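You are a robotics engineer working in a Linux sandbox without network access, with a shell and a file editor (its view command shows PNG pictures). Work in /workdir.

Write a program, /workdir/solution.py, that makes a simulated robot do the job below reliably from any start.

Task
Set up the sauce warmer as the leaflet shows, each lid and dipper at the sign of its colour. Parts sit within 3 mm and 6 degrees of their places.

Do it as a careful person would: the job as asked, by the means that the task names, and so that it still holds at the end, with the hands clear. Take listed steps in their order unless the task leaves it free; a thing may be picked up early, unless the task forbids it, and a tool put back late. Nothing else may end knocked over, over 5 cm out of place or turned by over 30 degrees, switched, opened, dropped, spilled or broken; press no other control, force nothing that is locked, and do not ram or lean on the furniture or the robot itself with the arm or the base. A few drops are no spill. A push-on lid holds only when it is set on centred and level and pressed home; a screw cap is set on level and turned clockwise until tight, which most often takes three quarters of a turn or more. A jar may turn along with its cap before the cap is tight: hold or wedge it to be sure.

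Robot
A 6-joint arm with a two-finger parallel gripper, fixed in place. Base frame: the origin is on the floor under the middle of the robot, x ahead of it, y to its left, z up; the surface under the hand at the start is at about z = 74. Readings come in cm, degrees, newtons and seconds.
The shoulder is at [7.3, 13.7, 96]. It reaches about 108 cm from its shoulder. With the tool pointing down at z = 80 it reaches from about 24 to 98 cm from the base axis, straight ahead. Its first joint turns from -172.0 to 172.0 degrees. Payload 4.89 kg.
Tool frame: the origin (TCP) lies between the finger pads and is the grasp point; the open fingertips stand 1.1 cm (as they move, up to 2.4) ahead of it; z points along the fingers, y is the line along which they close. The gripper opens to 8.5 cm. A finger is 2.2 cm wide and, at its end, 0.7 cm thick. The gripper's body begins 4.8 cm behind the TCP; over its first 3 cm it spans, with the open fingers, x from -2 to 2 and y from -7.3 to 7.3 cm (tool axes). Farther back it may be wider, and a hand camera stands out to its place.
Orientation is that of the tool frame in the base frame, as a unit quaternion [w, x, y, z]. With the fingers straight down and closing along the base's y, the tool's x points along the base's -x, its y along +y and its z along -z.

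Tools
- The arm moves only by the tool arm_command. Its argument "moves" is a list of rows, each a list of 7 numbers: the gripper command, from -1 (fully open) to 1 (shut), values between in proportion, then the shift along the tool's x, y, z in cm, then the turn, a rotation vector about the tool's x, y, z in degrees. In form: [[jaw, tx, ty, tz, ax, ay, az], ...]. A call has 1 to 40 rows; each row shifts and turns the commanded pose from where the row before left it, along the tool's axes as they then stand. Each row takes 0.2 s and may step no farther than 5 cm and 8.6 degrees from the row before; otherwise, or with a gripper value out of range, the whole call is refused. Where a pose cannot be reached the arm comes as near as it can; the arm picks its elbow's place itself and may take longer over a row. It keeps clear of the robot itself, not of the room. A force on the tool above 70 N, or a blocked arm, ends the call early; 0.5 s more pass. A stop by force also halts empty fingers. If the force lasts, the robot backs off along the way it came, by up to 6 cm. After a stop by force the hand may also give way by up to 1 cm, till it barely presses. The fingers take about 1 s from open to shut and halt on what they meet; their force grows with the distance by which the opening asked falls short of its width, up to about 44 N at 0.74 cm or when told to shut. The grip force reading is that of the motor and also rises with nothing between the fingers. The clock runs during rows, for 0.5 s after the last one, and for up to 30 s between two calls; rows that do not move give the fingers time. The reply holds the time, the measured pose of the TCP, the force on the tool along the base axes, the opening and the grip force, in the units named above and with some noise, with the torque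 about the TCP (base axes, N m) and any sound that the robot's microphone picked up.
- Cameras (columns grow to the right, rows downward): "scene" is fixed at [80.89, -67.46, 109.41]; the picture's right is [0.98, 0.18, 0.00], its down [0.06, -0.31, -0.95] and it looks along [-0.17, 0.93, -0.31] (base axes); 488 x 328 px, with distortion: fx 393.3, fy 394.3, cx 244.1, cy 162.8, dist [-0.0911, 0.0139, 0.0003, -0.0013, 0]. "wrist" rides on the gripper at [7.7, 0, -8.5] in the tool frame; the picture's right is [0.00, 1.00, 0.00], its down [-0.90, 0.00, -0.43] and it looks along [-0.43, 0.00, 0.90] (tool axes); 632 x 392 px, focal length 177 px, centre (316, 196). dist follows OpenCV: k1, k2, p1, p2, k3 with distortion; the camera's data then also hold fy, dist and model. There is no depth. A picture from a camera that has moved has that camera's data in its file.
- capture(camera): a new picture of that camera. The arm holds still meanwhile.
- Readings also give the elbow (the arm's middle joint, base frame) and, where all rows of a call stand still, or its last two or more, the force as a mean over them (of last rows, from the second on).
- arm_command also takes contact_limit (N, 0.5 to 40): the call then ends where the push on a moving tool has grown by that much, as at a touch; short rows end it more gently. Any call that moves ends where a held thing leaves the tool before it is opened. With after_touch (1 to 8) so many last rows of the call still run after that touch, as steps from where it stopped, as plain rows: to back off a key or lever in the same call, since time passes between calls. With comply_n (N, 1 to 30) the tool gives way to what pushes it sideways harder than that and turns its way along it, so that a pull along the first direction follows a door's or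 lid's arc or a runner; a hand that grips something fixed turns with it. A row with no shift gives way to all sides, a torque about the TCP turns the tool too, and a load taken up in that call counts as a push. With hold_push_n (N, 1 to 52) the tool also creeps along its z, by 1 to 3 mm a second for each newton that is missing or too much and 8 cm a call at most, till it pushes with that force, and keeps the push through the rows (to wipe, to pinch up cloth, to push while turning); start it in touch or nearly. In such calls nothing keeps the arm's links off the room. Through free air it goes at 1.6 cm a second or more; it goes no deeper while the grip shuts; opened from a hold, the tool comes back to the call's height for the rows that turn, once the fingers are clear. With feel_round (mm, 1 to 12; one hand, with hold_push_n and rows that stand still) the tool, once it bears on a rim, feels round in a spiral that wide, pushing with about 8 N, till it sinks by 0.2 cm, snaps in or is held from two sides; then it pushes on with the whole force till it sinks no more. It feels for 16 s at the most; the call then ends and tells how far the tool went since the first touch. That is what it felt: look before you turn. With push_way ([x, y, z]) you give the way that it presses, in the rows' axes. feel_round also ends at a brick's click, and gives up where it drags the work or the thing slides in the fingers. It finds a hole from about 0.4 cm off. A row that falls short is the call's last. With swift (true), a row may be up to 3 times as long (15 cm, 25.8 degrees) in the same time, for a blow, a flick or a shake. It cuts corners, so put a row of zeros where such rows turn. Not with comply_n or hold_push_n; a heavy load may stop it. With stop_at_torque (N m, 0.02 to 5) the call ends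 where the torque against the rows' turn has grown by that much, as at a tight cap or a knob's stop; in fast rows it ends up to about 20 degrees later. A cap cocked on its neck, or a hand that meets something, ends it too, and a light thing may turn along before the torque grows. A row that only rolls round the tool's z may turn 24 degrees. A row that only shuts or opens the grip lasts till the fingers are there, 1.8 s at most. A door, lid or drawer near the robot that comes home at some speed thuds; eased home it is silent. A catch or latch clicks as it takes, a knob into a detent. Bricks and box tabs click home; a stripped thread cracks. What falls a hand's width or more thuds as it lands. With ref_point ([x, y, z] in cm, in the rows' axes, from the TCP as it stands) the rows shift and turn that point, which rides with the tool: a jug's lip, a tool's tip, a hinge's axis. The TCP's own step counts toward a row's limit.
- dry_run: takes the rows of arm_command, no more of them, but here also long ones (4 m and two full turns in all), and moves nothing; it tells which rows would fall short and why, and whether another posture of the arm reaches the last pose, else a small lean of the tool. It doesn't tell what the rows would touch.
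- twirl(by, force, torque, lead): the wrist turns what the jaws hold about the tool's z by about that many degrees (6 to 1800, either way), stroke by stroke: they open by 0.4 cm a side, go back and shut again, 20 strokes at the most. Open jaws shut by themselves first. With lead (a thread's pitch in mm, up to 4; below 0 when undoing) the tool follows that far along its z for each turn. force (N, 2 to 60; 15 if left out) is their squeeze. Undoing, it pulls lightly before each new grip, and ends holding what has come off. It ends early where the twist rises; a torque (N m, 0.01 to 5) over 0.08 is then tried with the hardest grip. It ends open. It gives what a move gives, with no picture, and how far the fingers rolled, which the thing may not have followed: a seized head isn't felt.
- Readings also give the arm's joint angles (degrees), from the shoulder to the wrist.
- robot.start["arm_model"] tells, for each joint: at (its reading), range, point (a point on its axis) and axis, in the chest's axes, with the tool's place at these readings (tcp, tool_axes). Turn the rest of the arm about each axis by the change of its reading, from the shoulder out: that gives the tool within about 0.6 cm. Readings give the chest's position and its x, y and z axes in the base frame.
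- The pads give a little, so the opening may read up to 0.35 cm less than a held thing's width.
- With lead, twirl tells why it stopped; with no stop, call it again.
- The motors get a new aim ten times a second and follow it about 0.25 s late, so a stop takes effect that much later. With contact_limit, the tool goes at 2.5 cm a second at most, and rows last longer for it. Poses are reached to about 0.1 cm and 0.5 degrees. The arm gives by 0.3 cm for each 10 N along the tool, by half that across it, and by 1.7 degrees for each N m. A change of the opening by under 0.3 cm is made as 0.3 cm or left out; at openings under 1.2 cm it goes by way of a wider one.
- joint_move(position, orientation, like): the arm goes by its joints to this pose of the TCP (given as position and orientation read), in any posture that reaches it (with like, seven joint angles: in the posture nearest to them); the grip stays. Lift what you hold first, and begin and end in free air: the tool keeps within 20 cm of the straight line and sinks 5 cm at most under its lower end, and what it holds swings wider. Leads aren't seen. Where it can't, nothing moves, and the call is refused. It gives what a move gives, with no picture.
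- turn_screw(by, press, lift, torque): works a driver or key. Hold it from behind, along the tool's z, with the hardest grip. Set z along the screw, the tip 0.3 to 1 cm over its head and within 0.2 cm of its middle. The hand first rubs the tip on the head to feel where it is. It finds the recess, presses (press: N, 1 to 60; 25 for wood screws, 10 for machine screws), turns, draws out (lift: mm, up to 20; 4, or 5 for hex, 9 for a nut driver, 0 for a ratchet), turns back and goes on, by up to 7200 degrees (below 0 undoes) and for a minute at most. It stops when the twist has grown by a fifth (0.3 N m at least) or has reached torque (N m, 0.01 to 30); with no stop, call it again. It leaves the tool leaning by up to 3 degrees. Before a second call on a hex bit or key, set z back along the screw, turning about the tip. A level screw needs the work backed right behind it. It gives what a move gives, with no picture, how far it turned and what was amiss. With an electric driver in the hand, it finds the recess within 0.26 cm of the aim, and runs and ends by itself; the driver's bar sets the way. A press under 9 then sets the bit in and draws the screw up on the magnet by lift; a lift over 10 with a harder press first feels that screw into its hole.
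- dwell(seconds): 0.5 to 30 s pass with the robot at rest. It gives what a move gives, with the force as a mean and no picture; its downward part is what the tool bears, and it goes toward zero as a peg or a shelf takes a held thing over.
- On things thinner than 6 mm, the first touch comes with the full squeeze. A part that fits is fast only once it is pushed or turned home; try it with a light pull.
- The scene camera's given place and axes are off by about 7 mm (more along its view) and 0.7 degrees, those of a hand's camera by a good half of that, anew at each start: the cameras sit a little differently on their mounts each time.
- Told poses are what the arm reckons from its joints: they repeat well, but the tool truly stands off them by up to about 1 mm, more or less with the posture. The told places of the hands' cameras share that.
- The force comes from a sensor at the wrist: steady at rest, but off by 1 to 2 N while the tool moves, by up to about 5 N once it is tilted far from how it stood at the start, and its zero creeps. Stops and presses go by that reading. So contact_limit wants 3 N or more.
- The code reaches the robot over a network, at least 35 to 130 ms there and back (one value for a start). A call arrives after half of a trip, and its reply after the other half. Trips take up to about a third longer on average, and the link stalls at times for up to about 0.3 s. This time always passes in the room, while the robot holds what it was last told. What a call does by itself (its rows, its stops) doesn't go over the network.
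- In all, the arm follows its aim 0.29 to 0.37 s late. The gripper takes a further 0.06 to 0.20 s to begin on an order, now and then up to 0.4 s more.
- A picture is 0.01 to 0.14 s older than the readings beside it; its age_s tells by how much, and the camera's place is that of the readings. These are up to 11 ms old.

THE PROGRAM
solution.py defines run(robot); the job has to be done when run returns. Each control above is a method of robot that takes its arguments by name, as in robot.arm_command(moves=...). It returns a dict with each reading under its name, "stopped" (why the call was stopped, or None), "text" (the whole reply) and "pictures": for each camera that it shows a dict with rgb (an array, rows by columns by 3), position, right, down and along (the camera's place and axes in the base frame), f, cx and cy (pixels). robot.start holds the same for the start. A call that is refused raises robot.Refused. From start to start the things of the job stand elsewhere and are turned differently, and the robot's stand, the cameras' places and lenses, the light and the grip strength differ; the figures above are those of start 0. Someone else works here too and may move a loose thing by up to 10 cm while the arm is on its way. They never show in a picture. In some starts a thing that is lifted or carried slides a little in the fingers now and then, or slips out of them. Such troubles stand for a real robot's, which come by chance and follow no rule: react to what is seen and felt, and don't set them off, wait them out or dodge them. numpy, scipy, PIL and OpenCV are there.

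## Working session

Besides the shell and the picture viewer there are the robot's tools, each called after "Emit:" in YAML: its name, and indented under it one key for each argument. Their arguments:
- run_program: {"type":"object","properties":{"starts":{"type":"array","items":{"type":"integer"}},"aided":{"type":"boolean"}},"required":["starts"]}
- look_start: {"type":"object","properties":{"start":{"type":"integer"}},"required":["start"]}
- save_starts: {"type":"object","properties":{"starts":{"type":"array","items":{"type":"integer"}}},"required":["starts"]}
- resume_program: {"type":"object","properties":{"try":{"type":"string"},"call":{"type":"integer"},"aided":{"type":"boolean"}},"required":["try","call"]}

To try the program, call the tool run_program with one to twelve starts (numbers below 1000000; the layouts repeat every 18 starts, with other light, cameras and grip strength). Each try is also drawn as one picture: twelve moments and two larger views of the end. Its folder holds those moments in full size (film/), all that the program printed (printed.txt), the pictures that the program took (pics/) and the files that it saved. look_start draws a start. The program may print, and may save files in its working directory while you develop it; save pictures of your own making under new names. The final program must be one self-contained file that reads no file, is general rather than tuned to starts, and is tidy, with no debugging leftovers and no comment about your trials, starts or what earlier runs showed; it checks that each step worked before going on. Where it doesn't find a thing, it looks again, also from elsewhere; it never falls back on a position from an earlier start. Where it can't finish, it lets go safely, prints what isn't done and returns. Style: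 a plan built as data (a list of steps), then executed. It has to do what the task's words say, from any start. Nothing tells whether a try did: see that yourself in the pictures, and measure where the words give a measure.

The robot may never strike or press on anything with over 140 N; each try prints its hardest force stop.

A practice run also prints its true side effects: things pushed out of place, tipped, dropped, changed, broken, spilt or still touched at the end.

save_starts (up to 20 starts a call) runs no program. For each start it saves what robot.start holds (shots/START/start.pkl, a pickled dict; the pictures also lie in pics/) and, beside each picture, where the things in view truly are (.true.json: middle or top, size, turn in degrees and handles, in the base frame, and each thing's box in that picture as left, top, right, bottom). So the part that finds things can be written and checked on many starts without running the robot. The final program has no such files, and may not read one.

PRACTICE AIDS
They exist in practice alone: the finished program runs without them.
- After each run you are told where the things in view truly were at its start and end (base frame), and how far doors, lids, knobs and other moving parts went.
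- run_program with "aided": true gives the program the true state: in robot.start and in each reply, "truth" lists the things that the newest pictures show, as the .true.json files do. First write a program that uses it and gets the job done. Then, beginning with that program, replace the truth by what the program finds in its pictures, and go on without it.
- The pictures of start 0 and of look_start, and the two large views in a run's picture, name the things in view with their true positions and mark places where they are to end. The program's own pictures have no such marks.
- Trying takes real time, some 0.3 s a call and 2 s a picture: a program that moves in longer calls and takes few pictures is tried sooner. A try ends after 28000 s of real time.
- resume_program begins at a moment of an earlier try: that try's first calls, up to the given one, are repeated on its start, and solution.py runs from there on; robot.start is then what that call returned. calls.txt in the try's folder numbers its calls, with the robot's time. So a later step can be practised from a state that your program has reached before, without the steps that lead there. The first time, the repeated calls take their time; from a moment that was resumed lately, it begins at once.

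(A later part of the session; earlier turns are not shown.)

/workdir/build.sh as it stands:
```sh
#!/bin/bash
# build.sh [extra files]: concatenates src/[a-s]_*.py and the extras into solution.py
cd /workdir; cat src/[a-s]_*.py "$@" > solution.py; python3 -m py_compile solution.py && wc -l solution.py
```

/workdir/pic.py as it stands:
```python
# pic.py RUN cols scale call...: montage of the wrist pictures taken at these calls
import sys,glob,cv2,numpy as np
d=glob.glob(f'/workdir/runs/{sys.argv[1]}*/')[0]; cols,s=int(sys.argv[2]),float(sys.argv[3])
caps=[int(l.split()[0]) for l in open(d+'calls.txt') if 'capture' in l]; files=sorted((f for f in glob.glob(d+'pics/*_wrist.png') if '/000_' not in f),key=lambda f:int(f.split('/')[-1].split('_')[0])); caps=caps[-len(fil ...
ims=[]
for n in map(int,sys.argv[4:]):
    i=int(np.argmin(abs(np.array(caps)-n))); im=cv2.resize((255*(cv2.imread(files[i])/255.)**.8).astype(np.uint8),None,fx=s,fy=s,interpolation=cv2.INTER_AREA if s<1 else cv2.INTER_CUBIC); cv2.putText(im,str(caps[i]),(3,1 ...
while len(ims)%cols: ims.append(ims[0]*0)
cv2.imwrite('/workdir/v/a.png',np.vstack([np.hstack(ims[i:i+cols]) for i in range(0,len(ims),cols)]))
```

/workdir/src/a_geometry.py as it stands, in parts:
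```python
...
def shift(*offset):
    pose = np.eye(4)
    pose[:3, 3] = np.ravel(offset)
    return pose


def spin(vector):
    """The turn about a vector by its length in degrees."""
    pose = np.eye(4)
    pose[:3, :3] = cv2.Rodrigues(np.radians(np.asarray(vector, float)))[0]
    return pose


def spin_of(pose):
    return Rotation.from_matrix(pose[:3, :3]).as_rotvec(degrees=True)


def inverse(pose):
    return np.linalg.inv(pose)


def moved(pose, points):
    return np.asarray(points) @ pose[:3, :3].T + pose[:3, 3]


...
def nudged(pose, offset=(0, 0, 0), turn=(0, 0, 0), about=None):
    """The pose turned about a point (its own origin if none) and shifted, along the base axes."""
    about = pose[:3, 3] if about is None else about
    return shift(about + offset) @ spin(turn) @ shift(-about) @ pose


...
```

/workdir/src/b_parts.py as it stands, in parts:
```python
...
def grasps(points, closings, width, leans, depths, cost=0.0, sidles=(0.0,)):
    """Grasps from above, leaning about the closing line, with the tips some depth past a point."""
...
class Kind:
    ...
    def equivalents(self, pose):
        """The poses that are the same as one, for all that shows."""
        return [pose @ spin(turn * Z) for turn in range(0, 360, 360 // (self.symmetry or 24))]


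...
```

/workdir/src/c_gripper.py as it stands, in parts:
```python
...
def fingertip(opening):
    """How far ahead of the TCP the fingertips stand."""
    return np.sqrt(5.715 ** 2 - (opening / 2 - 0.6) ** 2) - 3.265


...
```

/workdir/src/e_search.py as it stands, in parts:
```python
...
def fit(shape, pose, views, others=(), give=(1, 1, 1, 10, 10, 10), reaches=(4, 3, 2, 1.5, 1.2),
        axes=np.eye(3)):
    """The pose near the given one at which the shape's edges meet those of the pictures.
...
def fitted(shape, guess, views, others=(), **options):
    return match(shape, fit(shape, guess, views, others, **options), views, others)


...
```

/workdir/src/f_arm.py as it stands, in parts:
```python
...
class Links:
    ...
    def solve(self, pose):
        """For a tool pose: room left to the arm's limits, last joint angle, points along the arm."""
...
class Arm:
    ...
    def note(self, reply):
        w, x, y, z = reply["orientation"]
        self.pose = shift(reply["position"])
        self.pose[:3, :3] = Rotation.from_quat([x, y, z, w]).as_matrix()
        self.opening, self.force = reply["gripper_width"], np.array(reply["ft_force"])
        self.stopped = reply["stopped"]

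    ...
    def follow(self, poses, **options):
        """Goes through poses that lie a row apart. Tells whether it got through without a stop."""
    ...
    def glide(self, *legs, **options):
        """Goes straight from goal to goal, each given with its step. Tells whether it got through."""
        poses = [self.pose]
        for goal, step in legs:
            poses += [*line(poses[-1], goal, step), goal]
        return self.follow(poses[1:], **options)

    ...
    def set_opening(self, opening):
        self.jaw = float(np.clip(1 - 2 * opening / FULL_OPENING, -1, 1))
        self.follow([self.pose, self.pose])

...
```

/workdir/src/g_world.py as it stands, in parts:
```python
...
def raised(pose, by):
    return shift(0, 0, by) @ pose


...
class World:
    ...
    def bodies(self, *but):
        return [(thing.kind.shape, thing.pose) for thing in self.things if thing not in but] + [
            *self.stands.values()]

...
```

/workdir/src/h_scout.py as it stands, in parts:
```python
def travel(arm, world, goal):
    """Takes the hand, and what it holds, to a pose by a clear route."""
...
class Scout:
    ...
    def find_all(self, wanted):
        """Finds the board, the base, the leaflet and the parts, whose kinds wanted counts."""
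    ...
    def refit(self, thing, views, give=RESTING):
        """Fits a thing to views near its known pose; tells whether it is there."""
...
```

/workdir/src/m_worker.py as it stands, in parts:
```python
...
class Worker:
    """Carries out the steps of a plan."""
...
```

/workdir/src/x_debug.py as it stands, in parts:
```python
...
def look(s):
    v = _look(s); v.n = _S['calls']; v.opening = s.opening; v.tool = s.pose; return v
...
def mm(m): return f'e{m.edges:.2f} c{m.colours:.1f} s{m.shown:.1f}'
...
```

View /workdir/v/a.png

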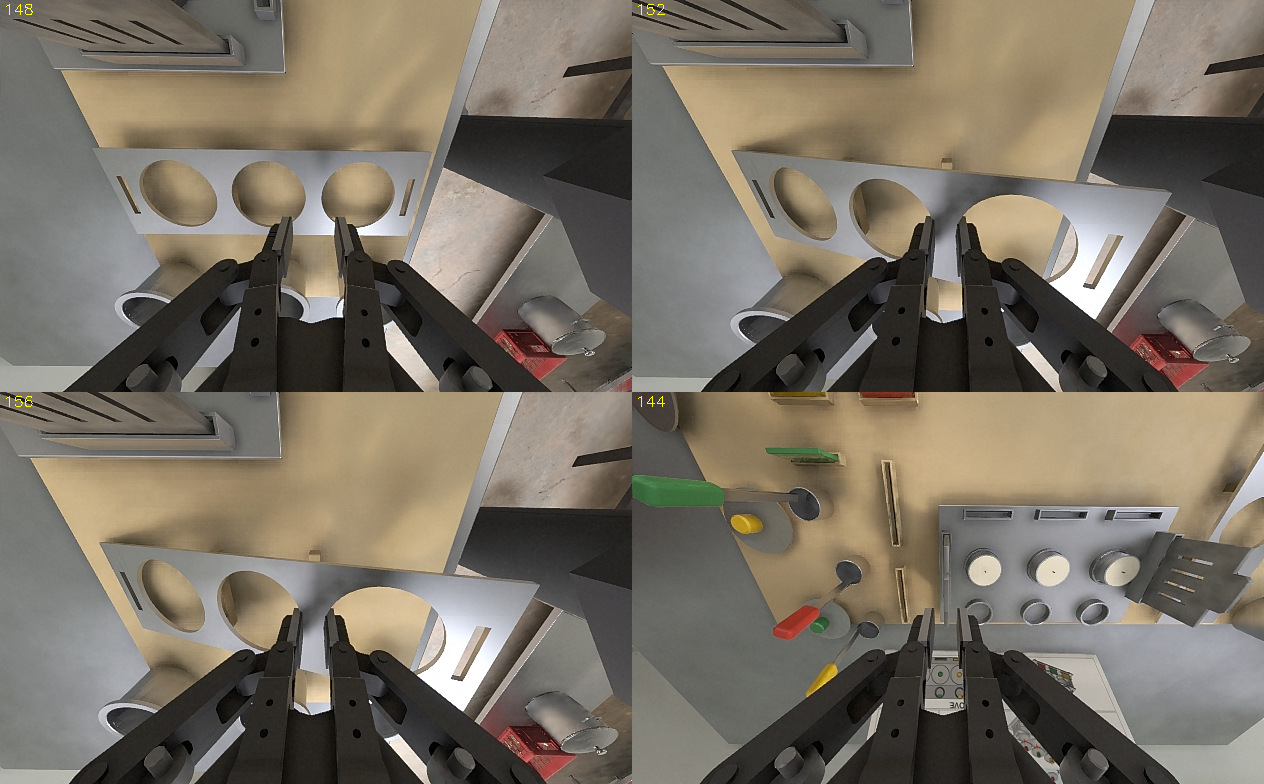

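```bash
cd /workdir; cat > src/y_exp.py <<'EOF'

def _run(robot):
    W = Worker(robot); W.scout.find_all(None); arm, world = W.arm, W.world
    def st(tag):
        r = _S['rep']; print(_S['calls'], tag, 'w', r['gripper_width'], 'gf', r['grip_force'], 'F', r.get('mean force', r['ft_force']), 'T', r['wrist_torque'], r['stopped'])
    def seen(thing, hold, tag):
        v = arm.look(); m = fitted(thing.kind.shape, arm.pose @ hold, [v], world.bodies(thing), give=(.3,.3,.3,5,5,5), reaches=(6,4,3,2,1.5,1.2))
        R = arm.pose[:3,:3]; b = arm.pose @ hold
        print(_S['calls'], tag, mm(m), (m.pose - b)[:3,3] @ R, (spin_of(m.pose @ inverse(b)) @ R).round(1))
    for name, height in (('plate', .3 - 1.4), ('pot', 5.2 - 2.0)):
        thing = [t for t in world.things if t.kind.name == name][0]
        opts = [p @ shift(0, 0, height) @ spin(90*Z) @ spin(180*Y) @ shift(0, 0, -fingertip(4.3)) for p in thing.kind.equivalents(thing.pose)]
        tool = min(opts, key=lambda p: abs(arm.links.solve(p)[1]))
        arm.set_opening(2.6)
        travel(arm, world, tool @ shift(0, 0, -7))
        arm.glide((tool, .4), contact_limit=8); st('down')
        hold = inverse(arm.pose) @ thing.pose
        for o in (3.5, 4.0, 4.5, 5.0, 5.5, 6.0, 6.5, 7.0):
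            arm.set_opening(o); st(f'open {o}')
            if arm.opening < o - .8: break
        seen(thing, hold, 'gripped')
        arm.glide((raised(tool, 2), .4), (raised(tool, 6), 1)); st('up')
        seen(thing, hold, 'up')
        for k in range(3):
            arm.note(robot.dwell(seconds=8)); arm.follow([arm.pose]*3); st('dwell'); seen(thing, hold, 'dwell')
        hi = raised(tool, 16)
        arm.glide((hi, 2), (nudged(hi, (10, 10, 0), (0, 0, 70)), 3.5), (hi, 3.5), (raised(tool, 6), 2)); st('moved'); seen(thing, hold, 'moved')
        arm.glide((raised(tool, 1), 1)); arm.glide((raised(tool, -1), .12), contact_limit=4); st('set')
        arm.set_opening(2.6); arm.glide((raised(tool, 7), 1)); st('away')
EOF
echo runs/$(cd runs; ls -d 016_start4*)/state144.pkl > resume.txt; cat resume.txt; ./build.sh src/x_debug.py src/y_exp.py; ls runs | tail -3
```

```text
runs/016_start4/state144.pkl
1789 solution.py
015_start4
016_start2
016_start4
```

Emit:
resume_program:
  try: "016_start4"
  call: 144

```text
start 4: the program ran to its end; ended at 409 s after 60 calls; force stops 0; side effects: none; picture: runs/017_start4/film.png
truly, at the start (base frame, cm): warmer base middle [59.9, 23.3, 77.0], turned -44.0 degrees; warming candle middle [57.6, -6.4, 76.1], turned 130.0 degrees; sauce pot middle [19.6, 37.5, 77.6], turned -44.0 degrees; yellow knob lid middle [83.2, -8.4, 76.6], turned -44.0 degrees; yellow dipper middle [85.6, 11.4, 82.0], turned -133.0 degrees; yellow dhal sign middle [67.5, -10.6, 77.2], turned -44.0 degrees; warming candle middle [36.4, 19.8, 76.1], turned -24.0 degrees; sauce pot middle [27.6, 45.7, 77.6], turned -44.0 degrees; green dipper middle [75.8, -4.4, 82.0], turned -165.0 degrees; green chutney sign middle [71.3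, -6.6, 77.2], turned -44.0 degrees; warming candle middle [46.9, 18.1, 76.1], turned -141.0 degrees; sauce pot middle [36.9, 56.9, 77.6], turned 76.0 degrees; red knob lid middle [78.1, -22.4, 76.4], turned 149.0 degrees; red dipper middle [79.4, 4.1, 82.0], turned -65.0 degrees; red sambal sign middle [61.0, -4.3, 77.2], turned -44.0 degrees; end panel middle [68.9, 2.7, 79.6], turned -44.0 degrees
truly, at the end (base frame, cm): warmer base middle [59.9, 23.3, 77.0], turned -44.0 degrees; warming candle middle [59.3, 22.5, 77.9], turned 160.0 degrees; sauce pot middle [19.6, 37.5, 77.6], turned -44.0 degrees; yellow knob lid middle [83.2, -8.4, 76.6], turned -44.0 degrees; yellow dipper middle [85.6, 11.4, 82.0], turned -133.0 degrees; yellow dhal sign middle [67.5, -10.6, 77.2], turned -44.0 degrees; warming candle middle [52.8, 28.9, 77.9], turned -25.0 degrees; sauce pot middle [27.6, 45.7, 77.6], turned -44.0 degrees; green knob lid middle [90.9, 5.7, 76.6], turned 55.0 degrees; green dipper middle [75.8, -4.4, 82.0], turned -165.0 degrees; green chutney sign middle [71.3, -6.6, 77.2], turned -44.0 degrees; warming candle middle [65.6, 16.3, 77.9], turned -110.0 degrees; sauce pot middle [36.9, 56.9, 77.6], turned 79.0 degrees; red knob lid middle [78.1, -22.4, 76.4], turned 149.0 degrees; red dipper middle [79.4, 4.1, 82.0], turned -65.0 degrees; red sambal sign middle [61.0, -4.3, 77.2], turned -44.0 degrees
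[-0.07  0.23  0.1 ] [ 1.1  2.3 -0.2]
161 dwell w 7.05 gf 0.0 F [0.57, 0.08, 0.26] T [0.01, 0.04, -0.01] None
162 dwell e0.12 c0.8 s0.4 [-0.03  0.23  0.03] [ 0.8  2.5 -0.4]
164 dwell w 7.05 gf 0.1 F [0.55, 0.03, 0.29] T [0.0, 0.05, 0.0] None
165 dwell e0.11 c0.8 s0.4 [-0.03  0.12  0.  ] [0.5 2.3 0. ]
167 dwell w 7.05 gf 0.1 F [0.58, 0.03, 0.33] T [0.0, 0.09, -0.01] None
168 dwell e0.11 c0.8 s0.4 [-0.06  0.21  0.06] [ 0.8  2.  -0.3]
169 moved w 7.05 gf 0.0 F [0.9, -0.1, 0.7] T [0.0, 0.11, 0.01] None
170 moved e0.10 c0.8 s0.4 [ 0.02  0.11 -0.05] [ 0.1  3.  -0.5]
172 set w 7.05 gf 0.5 F [-0.2, 0.1, 2.2] T [-0.04, 0.03, 0.01] stopped in row 7: the force on the tool changed by as much as was asked; the commanded pose now lies on the row's line, as far along as the tool got
174 away w 2.6 gf 0.1 F [-0.4, -0.1, 0.0] T [0.02, -0.06, 0.0] None
178 down w 2.6 gf 0.0 F [0.8, -0.7, 1.1] T [0.11, 0.12, 0.01] None
179 open 3.5 w 3.48 gf 0.0 F [0.98, -0.58, 0.87] T [0.06, 0.15, -0.01] None
180 open 4.0 w 3.87 gf 0.1 F [0.95, -0.64, 0.56] T [0.06, 0.1, 0.0] None
181 open 4.5 w 4.49 gf 0.1 F [0.79, -0.37, -0.09] T [0.08, 0.09, 0.0] None
182 open 5.0 w 5.08 gf 0.0 F [0.65, -0.47, -0.28] T [0.07, 0.06, 0.0] None
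183 open 5.5 w 5.01 gf 0.0 F [0.49, -0.3, 0.39] T [-0.03, 0.07, 0.01] None
184 open 6.0 w 5.68 gf 0.2 F [0.41, 0.01, 1.13] T [-0.04, 0.09, -0.02] None
185 open 6.5 w 6.64 gf 0.0 F [0.59, -0.17, 2.66] T [0.02, 0.08, 0.01] None
186 open 7.0 w 6.99 gf 0.0 F [0.32, -0.85, 6.26] T [0.16, 0.4, -0.02] None
187 gripped e0.65 c1.0 s0.4 [0.22 0.14 0.62] [ 0.   1.8 -0. ]
188 up w 6.76 gf 0.0 F [0.7, 0.1, -1.1] T [-0.01, 0.09, 0.0] None
189 up e0.72 c1.0 s0.4 [0.03 0.15 0.73] [-0.5  0.3 -0. ]
191 dwell w 6.76 gf 0.2 F [0.53, -0.01, -0.89] T [0.01, 0.1, -0.01] None
192 dwell e0.74 c1.0 s0.4 [0.17 0.11 0.65] [ 0.1  1.3 -0. ]
194 dwell w 6.76 gf 0.0 F [0.51, 0.01, -0.88] T [-0.01, 0.08, 0.0] None
195 dwell e0.74 c1.0 s0.4 [0.18 0.1  0.64] [ 0.2  1.4 -0. ]
197 dwell w 6.76 gf 0.0 F [0.49, 0.03, -0.88] T [-0.02, 0.08, 0.0] None
198 dwell e0.73 c1.0 s0.4 [0.19 0.11 0.64] [ 0.3  1.4 -0. ]
199 moved w 6.76 gf 0.1 F [0.0, 0.2, -0.1] T [-0.02, 0.0, 0.01] None
200 moved e0.74 c1.0 s0.4 [0.14 0.09 0.65] [ 0.2  1.1 -0. ]
202 set w 6.8 gf 0.1 F [0.8, 0.3, 1.4] T [-0.01, 0.1, 0.02] stopped in row 5: the force on the tool changed by as much as was asked; the commanded pose now lies on the row's line, as far along as the tool got
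204 away w 2.64 gf 0.1 F [0.6, 0.4, 0.3] T [-0.06, 0.08, 0.0] None
```

```bash
cd /workdir; head -22 runs/017_start4/printed.txt; python3 pic.py 017_start4 2 1 156 159 187 200
```

```text
148 down w 2.6 gf 0.0 F [0.8, 0.8, 0.7] T [-0.11, 0.1, 0.0] None
149 open 3.5 w 3.48 gf 0.1 F [0.8, 0.81, 0.51] T [-0.1, 0.05, -0.01] None
150 open 4.0 w 4.0 gf 0.1 F [0.81, 0.8, 0.55] T [-0.14, 0.1, 0.0] None
151 open 4.5 w 4.49 gf 0.0 F [0.8, 0.81, 0.51] T [-0.05, 0.1, 0.0] None
152 open 5.0 w 4.91 gf 0.1 F [0.67, 0.59, 0.35] T [-0.13, 0.13, 0.02] None
153 open 5.5 w 5.53 gf 0.0 F [0.61, 0.23, -1.42] T [0.0, 0.06, 0.01] None
154 open 6.0 w 6.08 gf 1.0 F [0.51, 0.14, 2.37] T [-0.04, 0.12, -0.01] None
155 open 6.5 w 6.01 gf 0.1 F [0.7, 0.22, 3.35] T [0.07, 0.0, -0.01] None
156 open 7.0 w 7.16 gf 0.1 F [0.65, 0.78, 3.44] T [0.05, -0.01, -0.01] None
157 gripped e0.90 c1.0 s0.4 [-0.08  0.01 -0.01] [ 0.1  0.  -0.2]
158 up w 7.05 gf 0.1 F [0.4, -0.3, 0.3] T [0.06, 0.05, 0.0] None
159 up e0.11 c0.8 s0.4 [-0.07  0.23  0.1 ] [ 1.1  2.3 -0.2]
161 dwell w 7.05 gf 0.0 F [0.57, 0.08, 0.26] T [0.01, 0.04, -0.01] None
162 dwell e0.12 c0.8 s0.4 [-0.03  0.23  0.03] [ 0.8  2.5 -0.4]
164 dwell w 7.05 gf 0.1 F [0.55, 0.03, 0.29] T [0.0, 0.05, 0.0] None
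165 dwell e0.11 c0.8 s0.4 [-0.03  0.12  0.  ] [0.5 2.3 0. ]
167 dwell w 7.05 gf 0.1 F [0.58, 0.03, 0.33] T [0.0, 0.09, -0.01] None
168 dwell e0.11 c0.8 s0.4 [-0.06  0.21  0.06] [ 0.8  2.  -0.3]
169 moved w 7.05 gf 0.0 F [0.9, -0.1, 0.7] T [0.0, 0.11, 0.01] None
170 moved e0.10 c0.8 s0.4 [ 0.02  0.11 -0.05] [ 0.1  3.  -0.5]
172 set w 7.05 gf 0.5 F [-0.2, 0.1, 2.2] T [-0.04, 0.03, 0.01] stopped in row 7: the force on the tool changed by as much as was asked; the commanded pose now lies on the row's line, as far along as the tool got
174 away w 2.6 gf 0.1 F [-0.4, -0.1, 0.0] T [0.02, -0.06, 0.0] None
```

View /workdir/v/a.png

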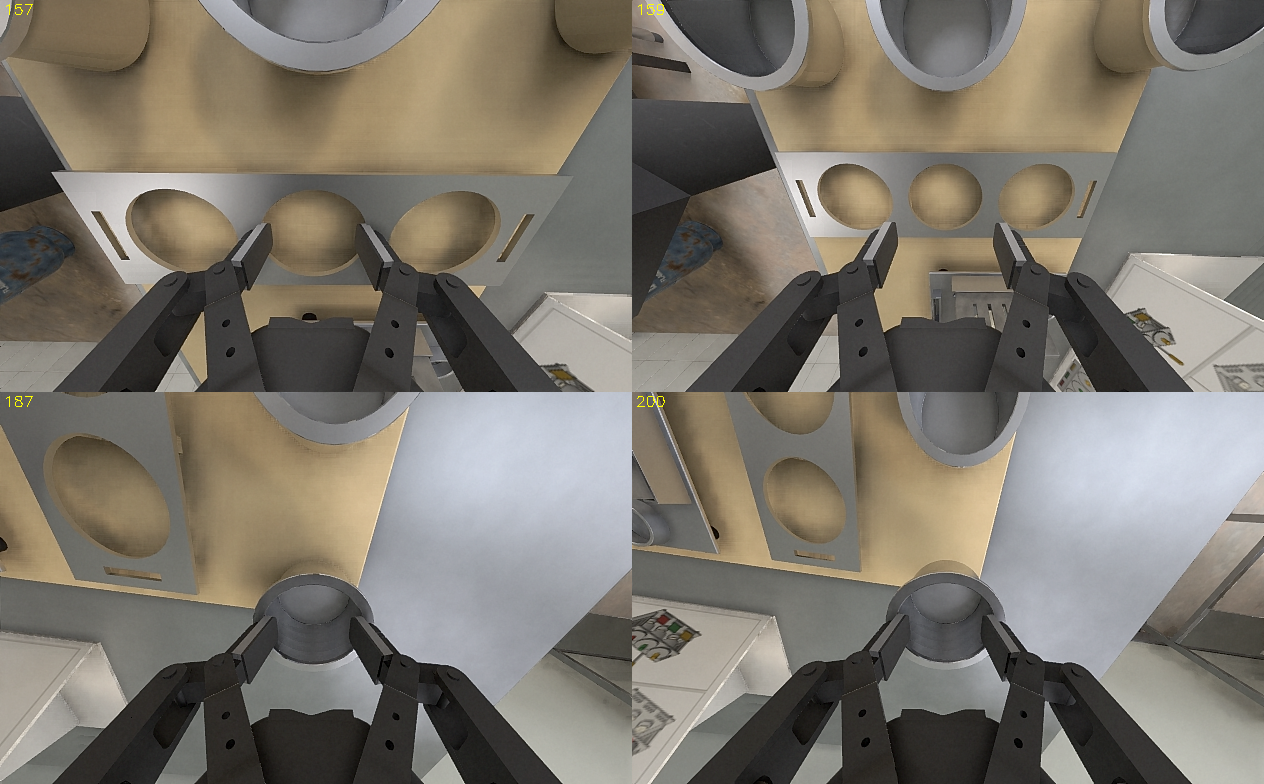

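```bash
cd /workdir; cat > src/y_exp.py <<'EOF'

def _run(robot):
    W = Worker(robot); W.scout.find_all(None); arm, world = W.arm, W.world
    out = open('exp.txt', 'w', buffering=1)
    def F():
        arm.follow([arm.pose]*4); r = _S['rep']; return f"w{r['gripper_width']} g{r['grip_force']} Fz{r['mean force'][2]}"
    def seen(thing, hold):
        v = arm.look(); m = fitted(thing.kind.shape, arm.pose @ hold, [v], world.bodies(thing), give=(.3,.3,.5,5,5,5), reaches=(8,6,4,3,2,1.5,1.2))
        R = arm.pose[:3,:3]; b = arm.pose @ hold
        return m.edges, f"[{_S['calls']}] e{m.edges:.2f} {(m.pose - b)[:3,3] @ R} {(spin_of(m.pose @ inverse(b)) @ R).round(1)}"
    for name, height, contact, deltas in (('plate', .3 - 1.6, 5.5, (.3, .6, .9, 1.2)), ('pot', 5.2 - 2.6, 4.95, (.5, 1.0))):
      thing = [t for t in world.things if t.kind.name == name][0]
      for d in deltas:
        opts = [p @ shift(0, 0, height) @ spin(90*Z) @ spin(180*Y) @ shift(0, 0, -fingertip(4.3)) for p in thing.kind.equivalents(thing.pose)]
        tool = min(opts, key=lambda p: abs(arm.links.solve(p)[1]))
        arm.set_opening(4.0)
        travel(arm, world, tool @ shift(0, 0, -7))
        W.scout.refit(thing, [arm.look()], (.5,.5,.1,1,1,3))
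        opts = [p @ shift(0, 0, height) @ spin(90*Z) @ spin(180*Y) @ shift(0, 0, -fingertip(4.3)) for p in thing.kind.equivalents(thing.pose)]
        tool = min(opts, key=lambda p: abs(arm.links.solve(p)[1]))
        arm.glide((tool, .4), contact_limit=8); print(name, d, 'down', F(), file=out)
        hold = inverse(arm.pose) @ thing.pose
        arm.set_opening(contact + d); print('  open', F(), seen(thing, hold)[1], file=out)
        arm.glide((raised(tool, 1), .3)); e, s = seen(thing, hold); print('  up1', F(), s, file=out)
        arm.glide((raised(tool, 2.5), .4)); e, s = seen(thing, hold); print('  up', F(), s, file=out)
        if e > .4:
            arm.note(robot.dwell(seconds=10)); print('  dwell', F(), seen(thing, hold)[1], file=out)
            hi = raised(tool, 2.5)
            arm.follow([raised(hi, 4), raised(hi, 0), raised(hi, 4), hi, hi]); print('  shaken', F(), seen(thing, hold)[1], file=out)
            arm.glide((raised(tool, -.2), .12), contact_limit=4); print('  set', F(), seen(thing, hold)[1], file=out)
        arm.set_opening(4.0); arm.glide((raised(tool, 7), 1))
EOF
./build.sh src/x_debug.py src/y_exp.py
```

```text
1791 solution.py
```

Emit:
resume_program:
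  try: "016_start4"
  call: 144

```text
start 4: the program ran to its end; ended at 452 s after 120 calls; force stops 0; side effects: none; picture: runs/018_start4/film.png
truly, at the start (base frame, cm): warmer base middle [59.9, 23.3, 77.0], turned -44.0 degrees; warming candle middle [57.6, -6.4, 76.1], turned 130.0 degrees; sauce pot middle [19.6, 37.5, 77.6], turned -44.0 degrees; yellow knob lid middle [83.2, -8.4, 76.6], turned -44.0 degrees; yellow dipper middle [85.6, 11.4, 82.0], turned -133.0 degrees; yellow dhal sign middle [67.5, -10.6, 77.2], turned -44.0 degrees; warming candle middle [36.4, 19.8, 76.1], turned -24.0 degrees; sauce pot middle [27.6, 45.7, 77.6], turned -44.0 degrees; green dipper middle [75.8, -4.4, 82.0], turned -165.0 degrees; green chutney sign middle [71.3, -6.6, 77.2], turned -44.0 degrees; warming candle middle [46.9, 18.1, 76.1], turned -141.0 degrees; sauce pot middle [36.9, 56.9, 77.6], turned 76.0 degrees; red knob lid middle [78.1, -22.4, 76.4], turned 149.0 degrees; red dipper middle [79.4, 4.1, 82.0], turned -65.0 degrees; red sambal sign middle [61.0, -4.3, 77.2], turned -44.0 degrees; end panel middle [68.9, 2.7, 79.6], turned -44.0 degrees
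truly, at the end (base frame, cm): warmer base middle [59.9, 23.3, 77.0], turned -44.0 degrees; warming candle middle [59.3, 22.5, 77.9], turned 160.0 degrees; sauce pot middle [19.6, 37.5, 77.6], turned -44.0 degrees; yellow knob lid middle [83.2, -8.4, 76.6], turned -44.0 degrees; yellow dipper middle [85.6, 11.4, 82.0], turned -133.0 degrees; yellow dhal sign middle [67.5, -10.6, 77.2], turned -44.0 degrees; warming candle middle [52.8, 28.9, 77.9], turned -25.0 degrees; sauce pot middle [27.6, 45.7, 77.6], turned -44.0 degrees; green knob lid middle [90.9, 5.7, 76.6], turned 55.0 degrees; green dipper middle [75.8, -4.4, 82.0], turned -165.0 degrees; green chutney sign middle [71.3, -6.6, 77.2], turned -44.0 degrees; warming candle middle [65.6, 16.3, 77.9], turned -110.0 degrees; sauce pot middle [37.0, 56.8, 77.6], turned 79.0 degrees; red knob lid middle [78.1, -22.4, 76.4], turned 149.0 degrees; red dipper middle [79.4, 4.1, 82.0], turned -65.0 degrees; red sambal sign middle [61.0, -4.3, 77.2], turned -44.0 degrees
```

```bash
cd /workdir; cat runs/018_start4/exp.txt
```

```text
plate 0.3 down w4.0 g0.2 Fz0.89
  open w5.88 g0.0 Fz1.05 [153] e0.90 [ 0.01  0.1  -0.  ] [0.1 0.1 0. ]
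  up1 w5.8 g0.0 Fz0.59 [155] e0.34 [0.17 0.12 0.27] [ 1.4 -3.   0.4]
  up w5.8 g0.1 Fz0.28 [158] e0.13 [-0.07 -0.2   0.13] [ 0.2  3.1 -0.1]
plate 0.6 down w4.0 g0.0 Fz1.04
  open w6.24 g0.0 Fz1.21 [170] e0.90 [ 0.03 -0.02 -0.07] [ 0.2  0.  -0. ]
  up1 w6.16 g0.5 Fz0.81 [172] e0.34 [ 0.35 -0.11 -0.06] [-0.5 -0.6  0.5]
  up w6.16 g0.0 Fz0.2 [175] e0.12 [-0.14 -0.1   0.2 ] [ 0.4  1.1 -0.1]
plate 0.9 down w4.04 g0.0 Fz1.21
  open w6.16 g0.0 Fz3.42 [187] e0.90 [ 0.04 -0.06  0.06] [0.3 0.6 0.2]
  up1 w6.4 g0.4 Fz2.84 [189] e0.33 [0.2  0.01 0.18] [ 0.8 -0.1  0.2]
  up w6.36 g0.1 Fz0.42 [192] e0.14 [-0.34 -0.11  0.11] [ 1.1 -2.1  0.1]
plate 1.2 down w3.96 g0.1 Fz0.61
  open w6.44 g0.0 Fz3.97 [204] e0.89 [-0.05 -0.    0.13] [ 0.2 -0.1  0.1]
  up1 w6.68 g0.2 Fz2.28 [206] e0.35 [ 0.01 -0.06  0.27] [ 0.5 -4.4  0.6]
  up w6.68 g0.1 Fz0.17 [209] e0.14 [-0.24 -0.11  0.06] [ 0.8 -1.4  0.3]
pot 0.5 down w4.0 g0.0 Fz1.36
  open w5.53 g0.0 Fz2.17 [221] e0.68 [-0.17 -0.06  0.02] [-0.5 -0.6 -0. ]
  up1 w5.12 g0.9 Fz7.16 [223] e0.68 [-0.19  0.07 -0.2 ] [-2.4  0.2  0. ]
  up w5.49 g0.2 Fz0.93 [226] e0.72 [-0.13  0.02  0.71] [-0.3 -0.1  0. ]
  dwell w5.49 g0.1 Fz0.98 [230] e0.71 [-0.1   0.05  0.69] [-0.5  0.1  0. ]
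  shaken w5.49 g0.0 Fz1.25 [233] e0.78 [-0.07  0.08  0.89] [-0.6  0.1  0. ]
  set w5.49 g0.0 Fz1.09 [236] e0.73 [-0.1   0.07  0.63] [-0.5  0.2  0. ]
pot 1.0 down w3.96 g0.0 Fz0.78
  open w6.08 g0.1 Fz6.17 [247] e0.78 [-0.04 -0.02  0.19] [-0.4 -0.2 -0. ]
  up1 w5.4 g0.1 Fz18.06 [249] e0.77 [-0.07 -0.06  0.17] [-0.3 -0.3 -0. ]
  up w5.68 g0.0 Fz5.44 [252] e0.78 [-0.08  0.01  0.2 ] [-0.3 -0.8 -0. ]
  dwell w5.68 g0.1 Fz5.57 [256] e0.75 [-0.1   0.01  0.22] [-0.5 -0.8 -0. ]
  shaken w5.56 g0.1 Fz-0.17 [259] e0.75 [-0.04 -0.01  0.26] [-0.1 -0.4 -0. ]
  set w5.56 g0.1 Fz0.5 [262] e0.74 [-0.07 -0.01  0.26] [-0.2 -0.6 -0. ]
```

```bash
cd /workdir; cat runs/018_start4/log.txt | cut -c1-200 | tail; python3 pic.py 018_start4 3 .66 247 249 252 259 170 172; ls runs/018_start4/film | head -20
```

```text
[264] END 208s real, cpu 4s, clock 451.8
00_263s.png
01_277s.png
02_292s.png
03_308s.png
04_325s.png
05_346s.png
06_346s.png
07_367s.png
08_395s.png
09_418s.png
10_441s.png
11_452s.png
```

View /workdir/v/a.png

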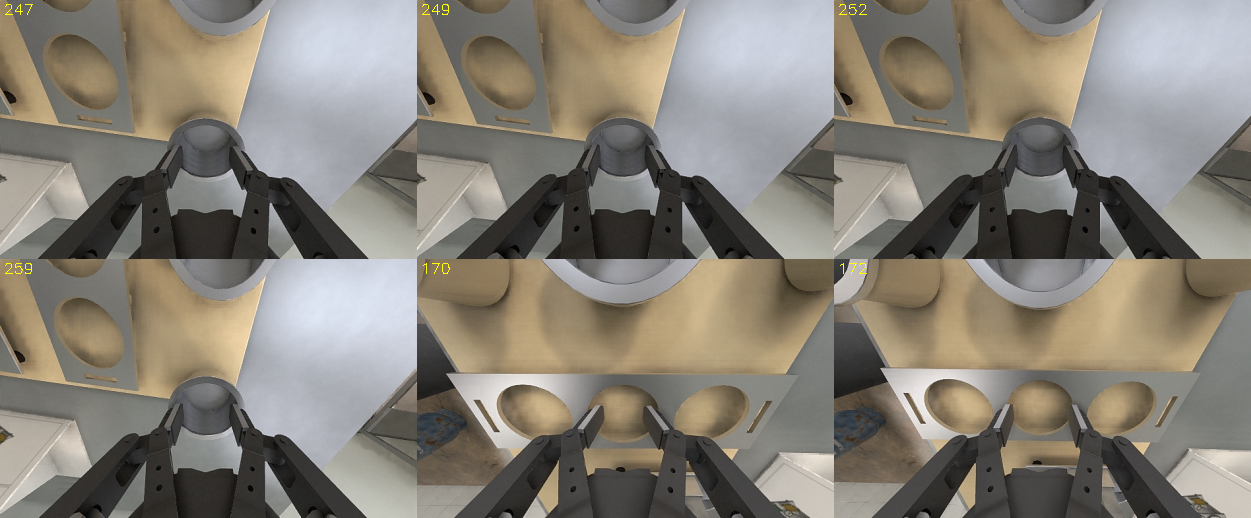

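```bash
cd /workdir; ls runs | tr '\n' ' '; grep -l -i "plate" runs/00*/printed.txt; for f in $(grep -l -i "plate" runs/00*/printed.txt); do echo == $f; grep -i -A12 "plate" $f | cut -c1-170 | head -40; done
```

```text
002_start1 003_start1 004_start1 005_start1 006_start15 007_start1 008_start0 008_start2 009_start1 009_start3 009_start4 009_start5 009_start6 009_start7 009_start8 009_start9 010_start10 010_start11 010_start12 010_start13 010_start14 010_start15 010_start16 010_start17 011_start14 012_start2 013_start2 014_start2 015_start2 015_start4 016_start2 016_start4 017_start4 018_start4 
```

```bash
cd /workdir; for r in 006_start15 007_start1; do echo == $r; grep -v "^ *$" runs/$r/solution.py | tail -45 | cut -c1-200; cut -c1-150 runs/$r/printed.txt | head -50; done
```

```text
== 006_start15
        d=np.asarray(p)-s.p; rv=Rot.from_matrix(s.R.T@R).as_rotvec()
        n=max(1,int(np.ceil(max(np.linalg.norm(d)/step,np.degrees(np.linalg.norm(rv))/ang))))
        out=[];C=s.R
        for i in range(n):
            out.append([s.jaw,*(C.T@d/n),*np.degrees(rv/n)]); C=C@Rot.from_rotvec(rv/n).as_matrix()
        return [[float(x) for x in r] for r in out]
    def go(s,p,R=None,step=4.0,**k):
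        R=s.R if R is None else R
        rows=s.rows(p,R,step)
        for i in range(0,len(rows),40):
            o=s.upd(s.r.arm_command(moves=rows[i:i+40],**k))
            if o['stopped']: print('STOP',o['stopped']); break
        return o
    def grip(s,w):
        s.jaw=float(np.clip(1-2*w/8.5,-1,1)); return s.upd(s.r.arm_command(moves=[[s.jaw,0,0,0,0,0,0]]))
    def cam(s,c,t,up):
        a=np.asarray(t,float)-c; a/=np.linalg.norm(a); d=-np.asarray(up,float); d-=a*(d@a); d/=np.linalg.norm(d)
        C=np.array([np.cross(d,a),d,a]).T; R=C@CAMR.T
        return np.asarray(c)-R@CAMP,R
    def snap(s,name,cam='wrist'):
        o=s.r.capture(camera=cam); o['pose']=(s.p,s.R)
        pickle.dump(o,open(f'{name}.pkl','wb')); return o
def run(robot):
    A=Arm(robot); T={t['name']:t for t in robot.start['truth']}
    sc=robot.start['pictures']['scene']; al=sc['along']; az=np.degrees(np.arctan2(al[1],al[0]))
    h=sc['position']+al*36; print(h,az)
    def show(n,dz=0,yaws=(-90,-180)):
        A.go([*A.p[:2],106]); A.go([*h[:2],106],down(az-135))
        for y in yaws:
            A.go(h+[0,0,dz],down(az+y)); A.go(h+[0,0,dz],down(az+y)); A.snap(f'{n}_{-y}','scene')
        A.snap(n+'_w')
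    for w in (8.5,4.4,0.5):
        A.grip(w); show('g%d'%w,-8)
    def pick(n,p,yaw,w0,w1,dz=0):
        A.go([*A.p[:2],106]); A.grip(w0); A.go([*p[:2],106],down(yaw)); A.go(np.array(p)+[0,0,3],down(yaw)); A.go(p,down(yaw),contact_limit=8)
        o=A.grip(w1); print(n,o['position'],o['gripper_width'],o['grip_force'],o['ft_force']); A.snap(n+'_0')
        A.go(np.array(p)+[0,0,3],step=1); o=robot.dwell(seconds=1); print('  weight',o['ft_force'],o['wrist_torque'],o['gripper_width'],o['grip_force'])
        show(n,dz)
        A.go([*A.p[:2],106]); A.go([*p[:2],106],down(yaw)); A.go(np.array(p)+[0,0,2],down(yaw)); o=A.go(np.array(p)-[0,0,1],down(yaw),step=.2,contact_limit=5); print(o['text'])
        o=A.upd(robot.arm_command(moves=[[A.jaw,0,0,0,0,0,0]]*3)); print('  still',o['position'],o['ft_force'])
        A.grip(w0); A.go([*A.p[:2],95])
    c=T['red knob lid']['centre']; pick('lid',[c[0],c[1],78.8],-44,5,0)
    c=T['yellow dipper']['centre']; a=np.radians(T['yellow dipper']['yaw']); pick('dip',[c[0]-np.sin(a)*1.45,c[1]+np.cos(a)*1.45,88],-44,4,0,5)
    c=[t for t in robot.start['truth'] if t['name']=='warming candle' and 45<t['centre'][0]<50][0]['centre']; pick('can',[c[0],c[1],77.7],46,6.5,4.1)
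    c=[t for t in robot.start['truth'] if t['name']=='sauce pot' and t['centre'][1]>50][0]['centre']; pick('pot',[c[0],c[1]-3.65,81],0,3,0)
[ 85.3792 -30.7488  98.7552] 112.88289515596763
lid [72.29, -18.24, 78.79] 2.19 23.6 [0.3, 0.4, 0.9]
  weight [0.6, 0.1, -0.9] [-0.01, 0.09, -0.01] 2.19 23.5
STOP stopped in row 13: the force on the tool changed by as much as was asked; the commanded pose now lies on the row's line, as far along as the tool
clock: 71.2
position: [72.36, -18.28, 78.79]
orientation: [0.004, 0.376, 0.927, 0.001]
ft_force: [-0.3, -0.3, 0.4]
wrist_torque: [0.03, -0.06, 0.02]
gripper_width: 2.19
grip_force: 24.3
joint angles: [-26.7, 40.3, 0.0, 90.2, 131.0, 89.8, 17.5]
elbow: [30.9, -11.7, 128.4]
joints allow a turn about the tool's z of: [150.0, -190.0]
chest position: [-0.0, -0.0, 96.02]
chest axes: [[1.0, 0.0, 0.0], [0.0, 1.0, 0.0], [0.0, 0.0, 1.0]]
stopped in row 13: the force on the tool changed by as much as was asked; the commanded pose now lies on the row's line, as far along as the tool got
  still [72.36, -18.28, 78.79] [-0.1, -0.4, 0.2]
dip [83.78, 7.54, 88.03] 1.21 24.1 [0.3, -0.2, 0.9]
  weight [0.7, -0.5, -0.5] [0.08, 0.11, -0.01] 1.21 23.9
STOP stopped in row 11: the force on the tool changed by as much as was asked; the commanded pose now lies on the row's line, as far along as the tool
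clock: 108.3
position: [83.82, 7.58, 88.47]
orientation: [0.001, 0.374, 0.927, 0.0]
ft_force: [0.8, 0.0, 0.9]
wrist_torque: [0.05, 0.1, 0.01]
gripper_width: 1.21
grip_force: 23.8
joint angles: [-4.3, 45.2, 0.0, 64.7, 110.0, 90.0, 39.5]
elbow: [36.09, -1.61, 126.01]
joints allow a turn about the tool's z of: [130.0, -210.0]
chest position: [-0.0, -0.0, 96.02]
chest axes: [[1.0, 0.0, 0.0], [0.0, 1.0, 0.0], [0.0, 0.0, 1.0]]
stopped in row 11: the force on the tool changed by as much as was asked; the commanded pose now lies on the row's line, as far along as the tool got
  still [83.82, 7.58, 88.47] [0.6, 0.1, 0.4]
can [47.85, 6.61, 77.71] 4.35 18.0 [0.1, 0.0, 0.2]
  weight [0.4, 0.2, -1.0] [0.0, 0.06, 0.0] 4.35 17.6
STOP stopped in row 10: the force on the tool changed by as much as was asked; the commanded pose now lies on the row's line, as far along as the tool
clock: 149.7
position: [47.91, 6.61, 78.06]
orientation: [-0.001, -0.391, 0.921, 0.0]
ft_force: [-0.1, -0.3, 1.1]
wrist_torque: [0.05, -0.02, 0.0]
gripper_width: 4.32
grip_force: 16.3
joint angles: [-9.4, 16.1, 0.0, 135.8, 151.8, 90.0, -55.4]
elbow: [17.7, -1.2, 136.83]
joints allow a turn about the tool's z of: [230.0, -120.0]
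chest position: [-0.0, -0.0, 96.02]
chest axes: [[1.0, 0.0, 0.0], [0.0, 1.0, 0.0], [0.0, 0.0, 1.0]]
== 007_start1
        return [[float(x) for x in r] for r in out]
    def go(s,p,R=None,step=4.0,**k):
        R=s.R if R is None else R
        rows=s.rows(p,R,step)
        for i in range(0,len(rows),40):
            o=s.upd(s.r.arm_command(moves=rows[i:i+40],**k))
            if o['stopped']: print('STOP',o['stopped']); break
        return o
    def grip(s,w):
        s.jaw=float(np.clip(1-2*w/8.5,-1,1)); return s.upd(s.r.arm_command(moves=[[s.jaw,0,0,0,0,0,0]]))
    def cam(s,c,t,up):
        a=np.asarray(t,float)-c; a/=np.linalg.norm(a); d=-np.asarray(up,float); d-=a*(d@a); d/=np.linalg.norm(d)
        C=np.array([np.cross(d,a),d,a]).T; R=C@CAMR.T
        return np.asarray(c)-R@CAMP,R
    def snap(s,name,cam='wrist'):
        o=s.r.capture(camera=cam); o['pose']=(s.p,s.R)
        pickle.dump(o,open(f'{name}.pkl','wb')); return o
def run(robot):
    A=Arm(robot); cp,cR=A.p.copy(),A.R.copy()
    def go(p,R,pad=0,step=4.,**k):
        nonlocal cp,cR
        A.p,A.R=cp,cR; rows=A.rows(np.array(p,float),R,step)+[[A.jaw,0,0,0,0,0,0]]*pad
        o=A.upd(robot.arm_command(moves=rows,**k)); cp,cR=np.array(p,float),R; return o
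    def err(t): print(t,np.round(A.p-cp,2),np.round(np.degrees(Rot.from_matrix(A.R@cR.T).as_rotvec()),2),A.o['ft_force'])
    rng=np.random.default_rng(0)
    for i in range(4):
        p=np.array([40,-20,95])+rng.normal(size=3)*[4,12,1]; R=down(rng.uniform(-80,40))
        go(p,R); err('move')
        go(p,R,2); err('  rest')
        A.upd(robot.dwell(seconds=1)); err('  dwell')
        go(p+[.1,0,0],R,2); err('  +.1')
        go(p+[.1,0,-2],R,2,step=.3); err('  down')
    go([33,-8,90],down(0))
    for w in (8.5,8.2,6.5,4.4,2.2,0.5):
        A.jaw=1-2*w/8.5; go([33,-8,78.6],down(0),5)
        o=go([33,-8,75],down(0),step=.1,contact_limit=3); cp=np.array([33,-8,A.p[2]]); o2=robot.dwell(seconds=.5); print(w,o['gripper_width'],o['position'],o['ft_force'],o2['position'],o2['ft_force'])
    go([33,-8,90],down(0))
    def dry(p,R):
        d=cR.T@(np.array(p)-cp); rv=np.degrees(Rot.from_matrix(cR.T@R).as_rotvec())
        return robot.dry_run(moves=[[-1,*map(float,d),*map(float,rv)]])
    print(dry([40,0,80],down(0))); print(dry([20.5,-7.5,78],down(0))); print(dry([102,0,78],down(0)))
    for yaw in (0,90,-90):
      for tilt in (0,10,20,30,40):
        R=Rot.from_rotvec(np.radians(tilt)*np.array([.46,.89,0])).as_matrix()@down(yaw-27)
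        print(yaw,tilt,dry([20.5,-7.5,77.5],R)['text'][:230])
move [-0.01 -0.04  0.01] [ 0.    0.   -0.05] [-0.4, -0.1, 0.0]
  rest [ 0.03 -0.    0.02] [ 0.02 -0.16  0.11] [-0.5, 0.0, 0.0]
  dwell [ 0.04 -0.    0.02] [ 0.02 -0.16  0.11] [-0.3, -0.1, 0.2]
  +.1 [ 0.04 -0.05  0.02] [ 0.02 -0.16  0.11] [-0.5, -0.2, 0.0]
  down [ 0.02 -0.03 -0.  ] [ 0.02 -0.16  0.11] [-0.1, -0.1, 0.1]
move [ 0.    0.02 -0.06] [ 0.01 -0.11  0.14] [-0.2, -0.1, -0.4]
  rest [-0.01 -0.01 -0.03] [ 0.01 -0.11  0.14] [-0.2, -0.2, 0.0]
  dwell [-0.01 -0.01 -0.03] [ 0.01 -0.11  0.14] [0.0, 0.0, 0.1]
  +.1 [ 0.02  0.02 -0.04] [ 0.01 -0.11  0.14] [-0.5, -0.2, 0.0]
  down [ 0.01  0.04 -0.07] [ 0.01 -0.11  0.14] [-0.5, -0.2, 0.2]
move [ 0.   -0.04 -0.09] [ 0.15  0.18 -0.19] [0.0, 0.0, -0.1]
  rest [ 0.01 -0.01 -0.07] [ 0.07  0.09 -0.1 ] [-0.2, 0.5, 0.0]
  dwell [ 0.01 -0.01 -0.08] [ 0.07  0.09 -0.1 ] [-0.1, 0.2, -0.3]
  +.1 [ 0.04  0.02 -0.08] [ 0.07  0.09 -0.1 ] [-0.1, 0.3, -0.2]
  down [ 0.05  0.02 -0.08] [ 0.07  0.09 -0.1 ] [0.1, 0.1, 0.1]
move [ 0.04  0.02 -0.09] [-0.37 -0.19  0.26] [-0.2, -0.1, -0.3]
  rest [ 0.06 -0.01 -0.08] [-0.26  0.01  0.26] [-0.4, -0.1, -0.1]
  dwell [ 0.06 -0.01 -0.08] [-0.26  0.01  0.26] [-0.4, -0.1, -0.3]
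  +.1 [ 0.09  0.01 -0.07] [-0.26  0.01  0.1 ] [-0.6, 0.2, -0.1]
  down [ 0.07 -0.03 -0.13] [-0.26  0.01  0.26] [0.0, -0.1, 0.3]
8.5 8.51 [33.07, -8.02, 77.5] [-0.5, 0.1, 0.4] [33.07, -8.02, 77.5] [-0.6, 0.1, 0.2]
8.2 8.24 [33.05, -8.02, 77.63] [-0.4, -0.2, 1.4] [33.04, -8.02, 77.64] [0.0, -0.3, 1.1]
6.5 6.52 [33.08, -8.04, 76.77] [0.0, 0.1, 0.8] [33.07, -8.03, 76.77] [-0.5, 0.1, 0.8]
4.4 4.45 [33.08, -8.02, 77.24] [-0.3, -0.2, 0.1] [33.08, -8.02, 77.25] [-0.3, -0.4, 0.0]
2.2 2.23 [33.05, -8.0, 77.44] [-0.1, -0.4, 0.2] [33.05, -8.0, 77.45] [-0.3, 0.0, 0.1]
0.5 0.49 [33.04, -7.96, 77.47] [-0.1, -0.1, -0.4] [33.05, -7.97, 77.45] [-0.1, -0.2, -0.1]
{'stopped': None, 'text': 'every row is in reach', 'every row is in reach': '', 'pictures': {}}
{'stopped': None, 'text': "would fall short: row 1 (row 1: the arm would meet the robot's body; short by 9.8 cm and 0.0 degrees; no clear posture reac
{'stopped': None, 'text': 'would fall short: row 1 (row 1: joint 3 at its end (1 is at the shoulder); short by 3.6 cm and 0.0 degrees; no clear postur
0 0 would fall short: row 1 (row 1: the arm would meet the robot's body; short by 10.1 cm and 16.0 degrees; no clear posture reaches the last pose fro
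0 10 would fall short: row 1 (row 1: the arm would meet the robot's body; short by 7.7 cm and 12.0 degrees; another posture of the arm reaches the las
0 20 would fall short: row 1 (row 1: the arm would meet the robot's body; short by 3.7 cm and 7.0 degrees; no clear posture reaches the last pose from
0 30 every row is in reach
0 40 every row is in reach
90 0 would fall short: row 1 (row 1: the arm would meet the robot's body; short by 10.1 cm and 36.0 degrees; no clear posture reaches the last pose fr
90 10 would fall short: row 1 (row 1: the arm would meet the robot's body; short by 7.7 cm and 28.0 degrees; another posture of the arm reaches the la
90 20 would fall short: row 1 (row 1: the arm would meet the robot's body; short by 3.4 cm and 12.0 degrees; no clear posture reaches the last pose fr
90 30 every row is in reach
90 40 every row is in reach
-90 0 would fall short: row 1 (row 1: the arm would meet the robot's body; short by 10.1 cm and 66.0 degrees; no clear posture reaches the last pose f
-90 10 would fall short: row 1 (row 1: the arm would meet the robot's body; short by 7.7 cm and 51.0 degrees; another posture of the arm reaches the l
-90 20 would fall short: row 1 (row 1: the arm would meet the robot's body; short by 3.3 cm and 22.0 degrees; no clear posture reaches the last pose f
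-90 30 every row is in reach
-90 40 every row is in reach
```

```bash
cd /workdir; cat > src/y_exp.py <<'EOF'

def _run(robot):
    W = Worker(robot); W.scout.find_all(None); arm, world = W.arm, W.world
    out = open('exp.txt', 'w', buffering=1)
    def F():
        arm.follow([arm.pose]*3); r = _S['rep']; return f"t{r['clock']} z{arm.pose[2,3]-tool[2,3]:.2f} w{r['gripper_width']} g{r['grip_force']} Fz{r['mean force'][2]}"
    def seen(thing, hold):
        v = arm.look(); b = arm.pose @ hold; R = arm.pose[:3,:3]; at = moved(b, point)
        ms = [fitted(thing.kind.shape, nudged(b, dz * Z, a * R[:, 0], at), [v], [], give=(.3,.3,.5,5,5,5), reaches=(5,3,2,1.5)) for a in range(-36, 37, 6) for dz in (0, -.7)]
        m = max(ms, key=lambda m: m.edges)
        return m.edges, f"[{_S['calls']}] e{m.edges:.2f} {(moved(m.pose, point) - at) @ R} {(spin_of(m.pose @ inverse(b)) @ R).round(1)}"
    thing = [t for t in world.things if t.kind.name == 'plate'][0]
    for point, closing, w, told in (((4.5, 0, .3), X, 1.95, 0), ((4.5, 0, .3), X, 1.95, 1.55), ((0, 4.15, .3), Y, 1.15, 0), ((0, 4.15, .3), Y, 1.15, .75)):
        g = grasps([point], [closing], w, [0], (1.5,))[0]
        arm.set_opening(3.2)
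        tool = thing.pose @ g.tool
        if arm.links.solve(tool)[0] < 3: g = grasps([point], [-closing], w, [0], (1.5,))[0]; tool = thing.pose @ g.tool
        travel(arm, world, tool @ shift(0, 0, -7))
        v = arm.look(); thing.pose = fit(thing.kind.shape, thing.pose, [v], give=(1,1,.1,1,1,5), reaches=(12,9,6,4,3,2,1.5)); tool = thing.pose @ g.tool
        arm.glide((tool @ shift(0, 0, -6), 1), (tool, .4), contact_limit=8); print(point, told, 'down', F(), file=out)
        hold = inverse(arm.pose) @ thing.pose
        arm.set_opening(told); print('  shut', F(), seen(thing, hold)[1], file=out)
        arm.glide((raised(tool, 1), .3)); print('  up1', seen(thing, hold)[1], F(), file=out)
        arm.glide((raised(tool, 4), .6)); print('  up4', seen(thing, hold)[1], F(), file=out)
        for k in range(2):
            arm.note(robot.dwell(seconds=5)); print('  dwell', seen(thing, hold)[1], F(), file=out)
        arm.glide((raised(tool, 0), .3)); print('  set', seen(thing, hold)[1], F(), file=out)
        arm.set_opening(3.2); arm.glide((raised(tool, 7), 1))
EOF
./build.sh src/x_debug.py src/y_exp.py
```

```text
1788 solution.py
```

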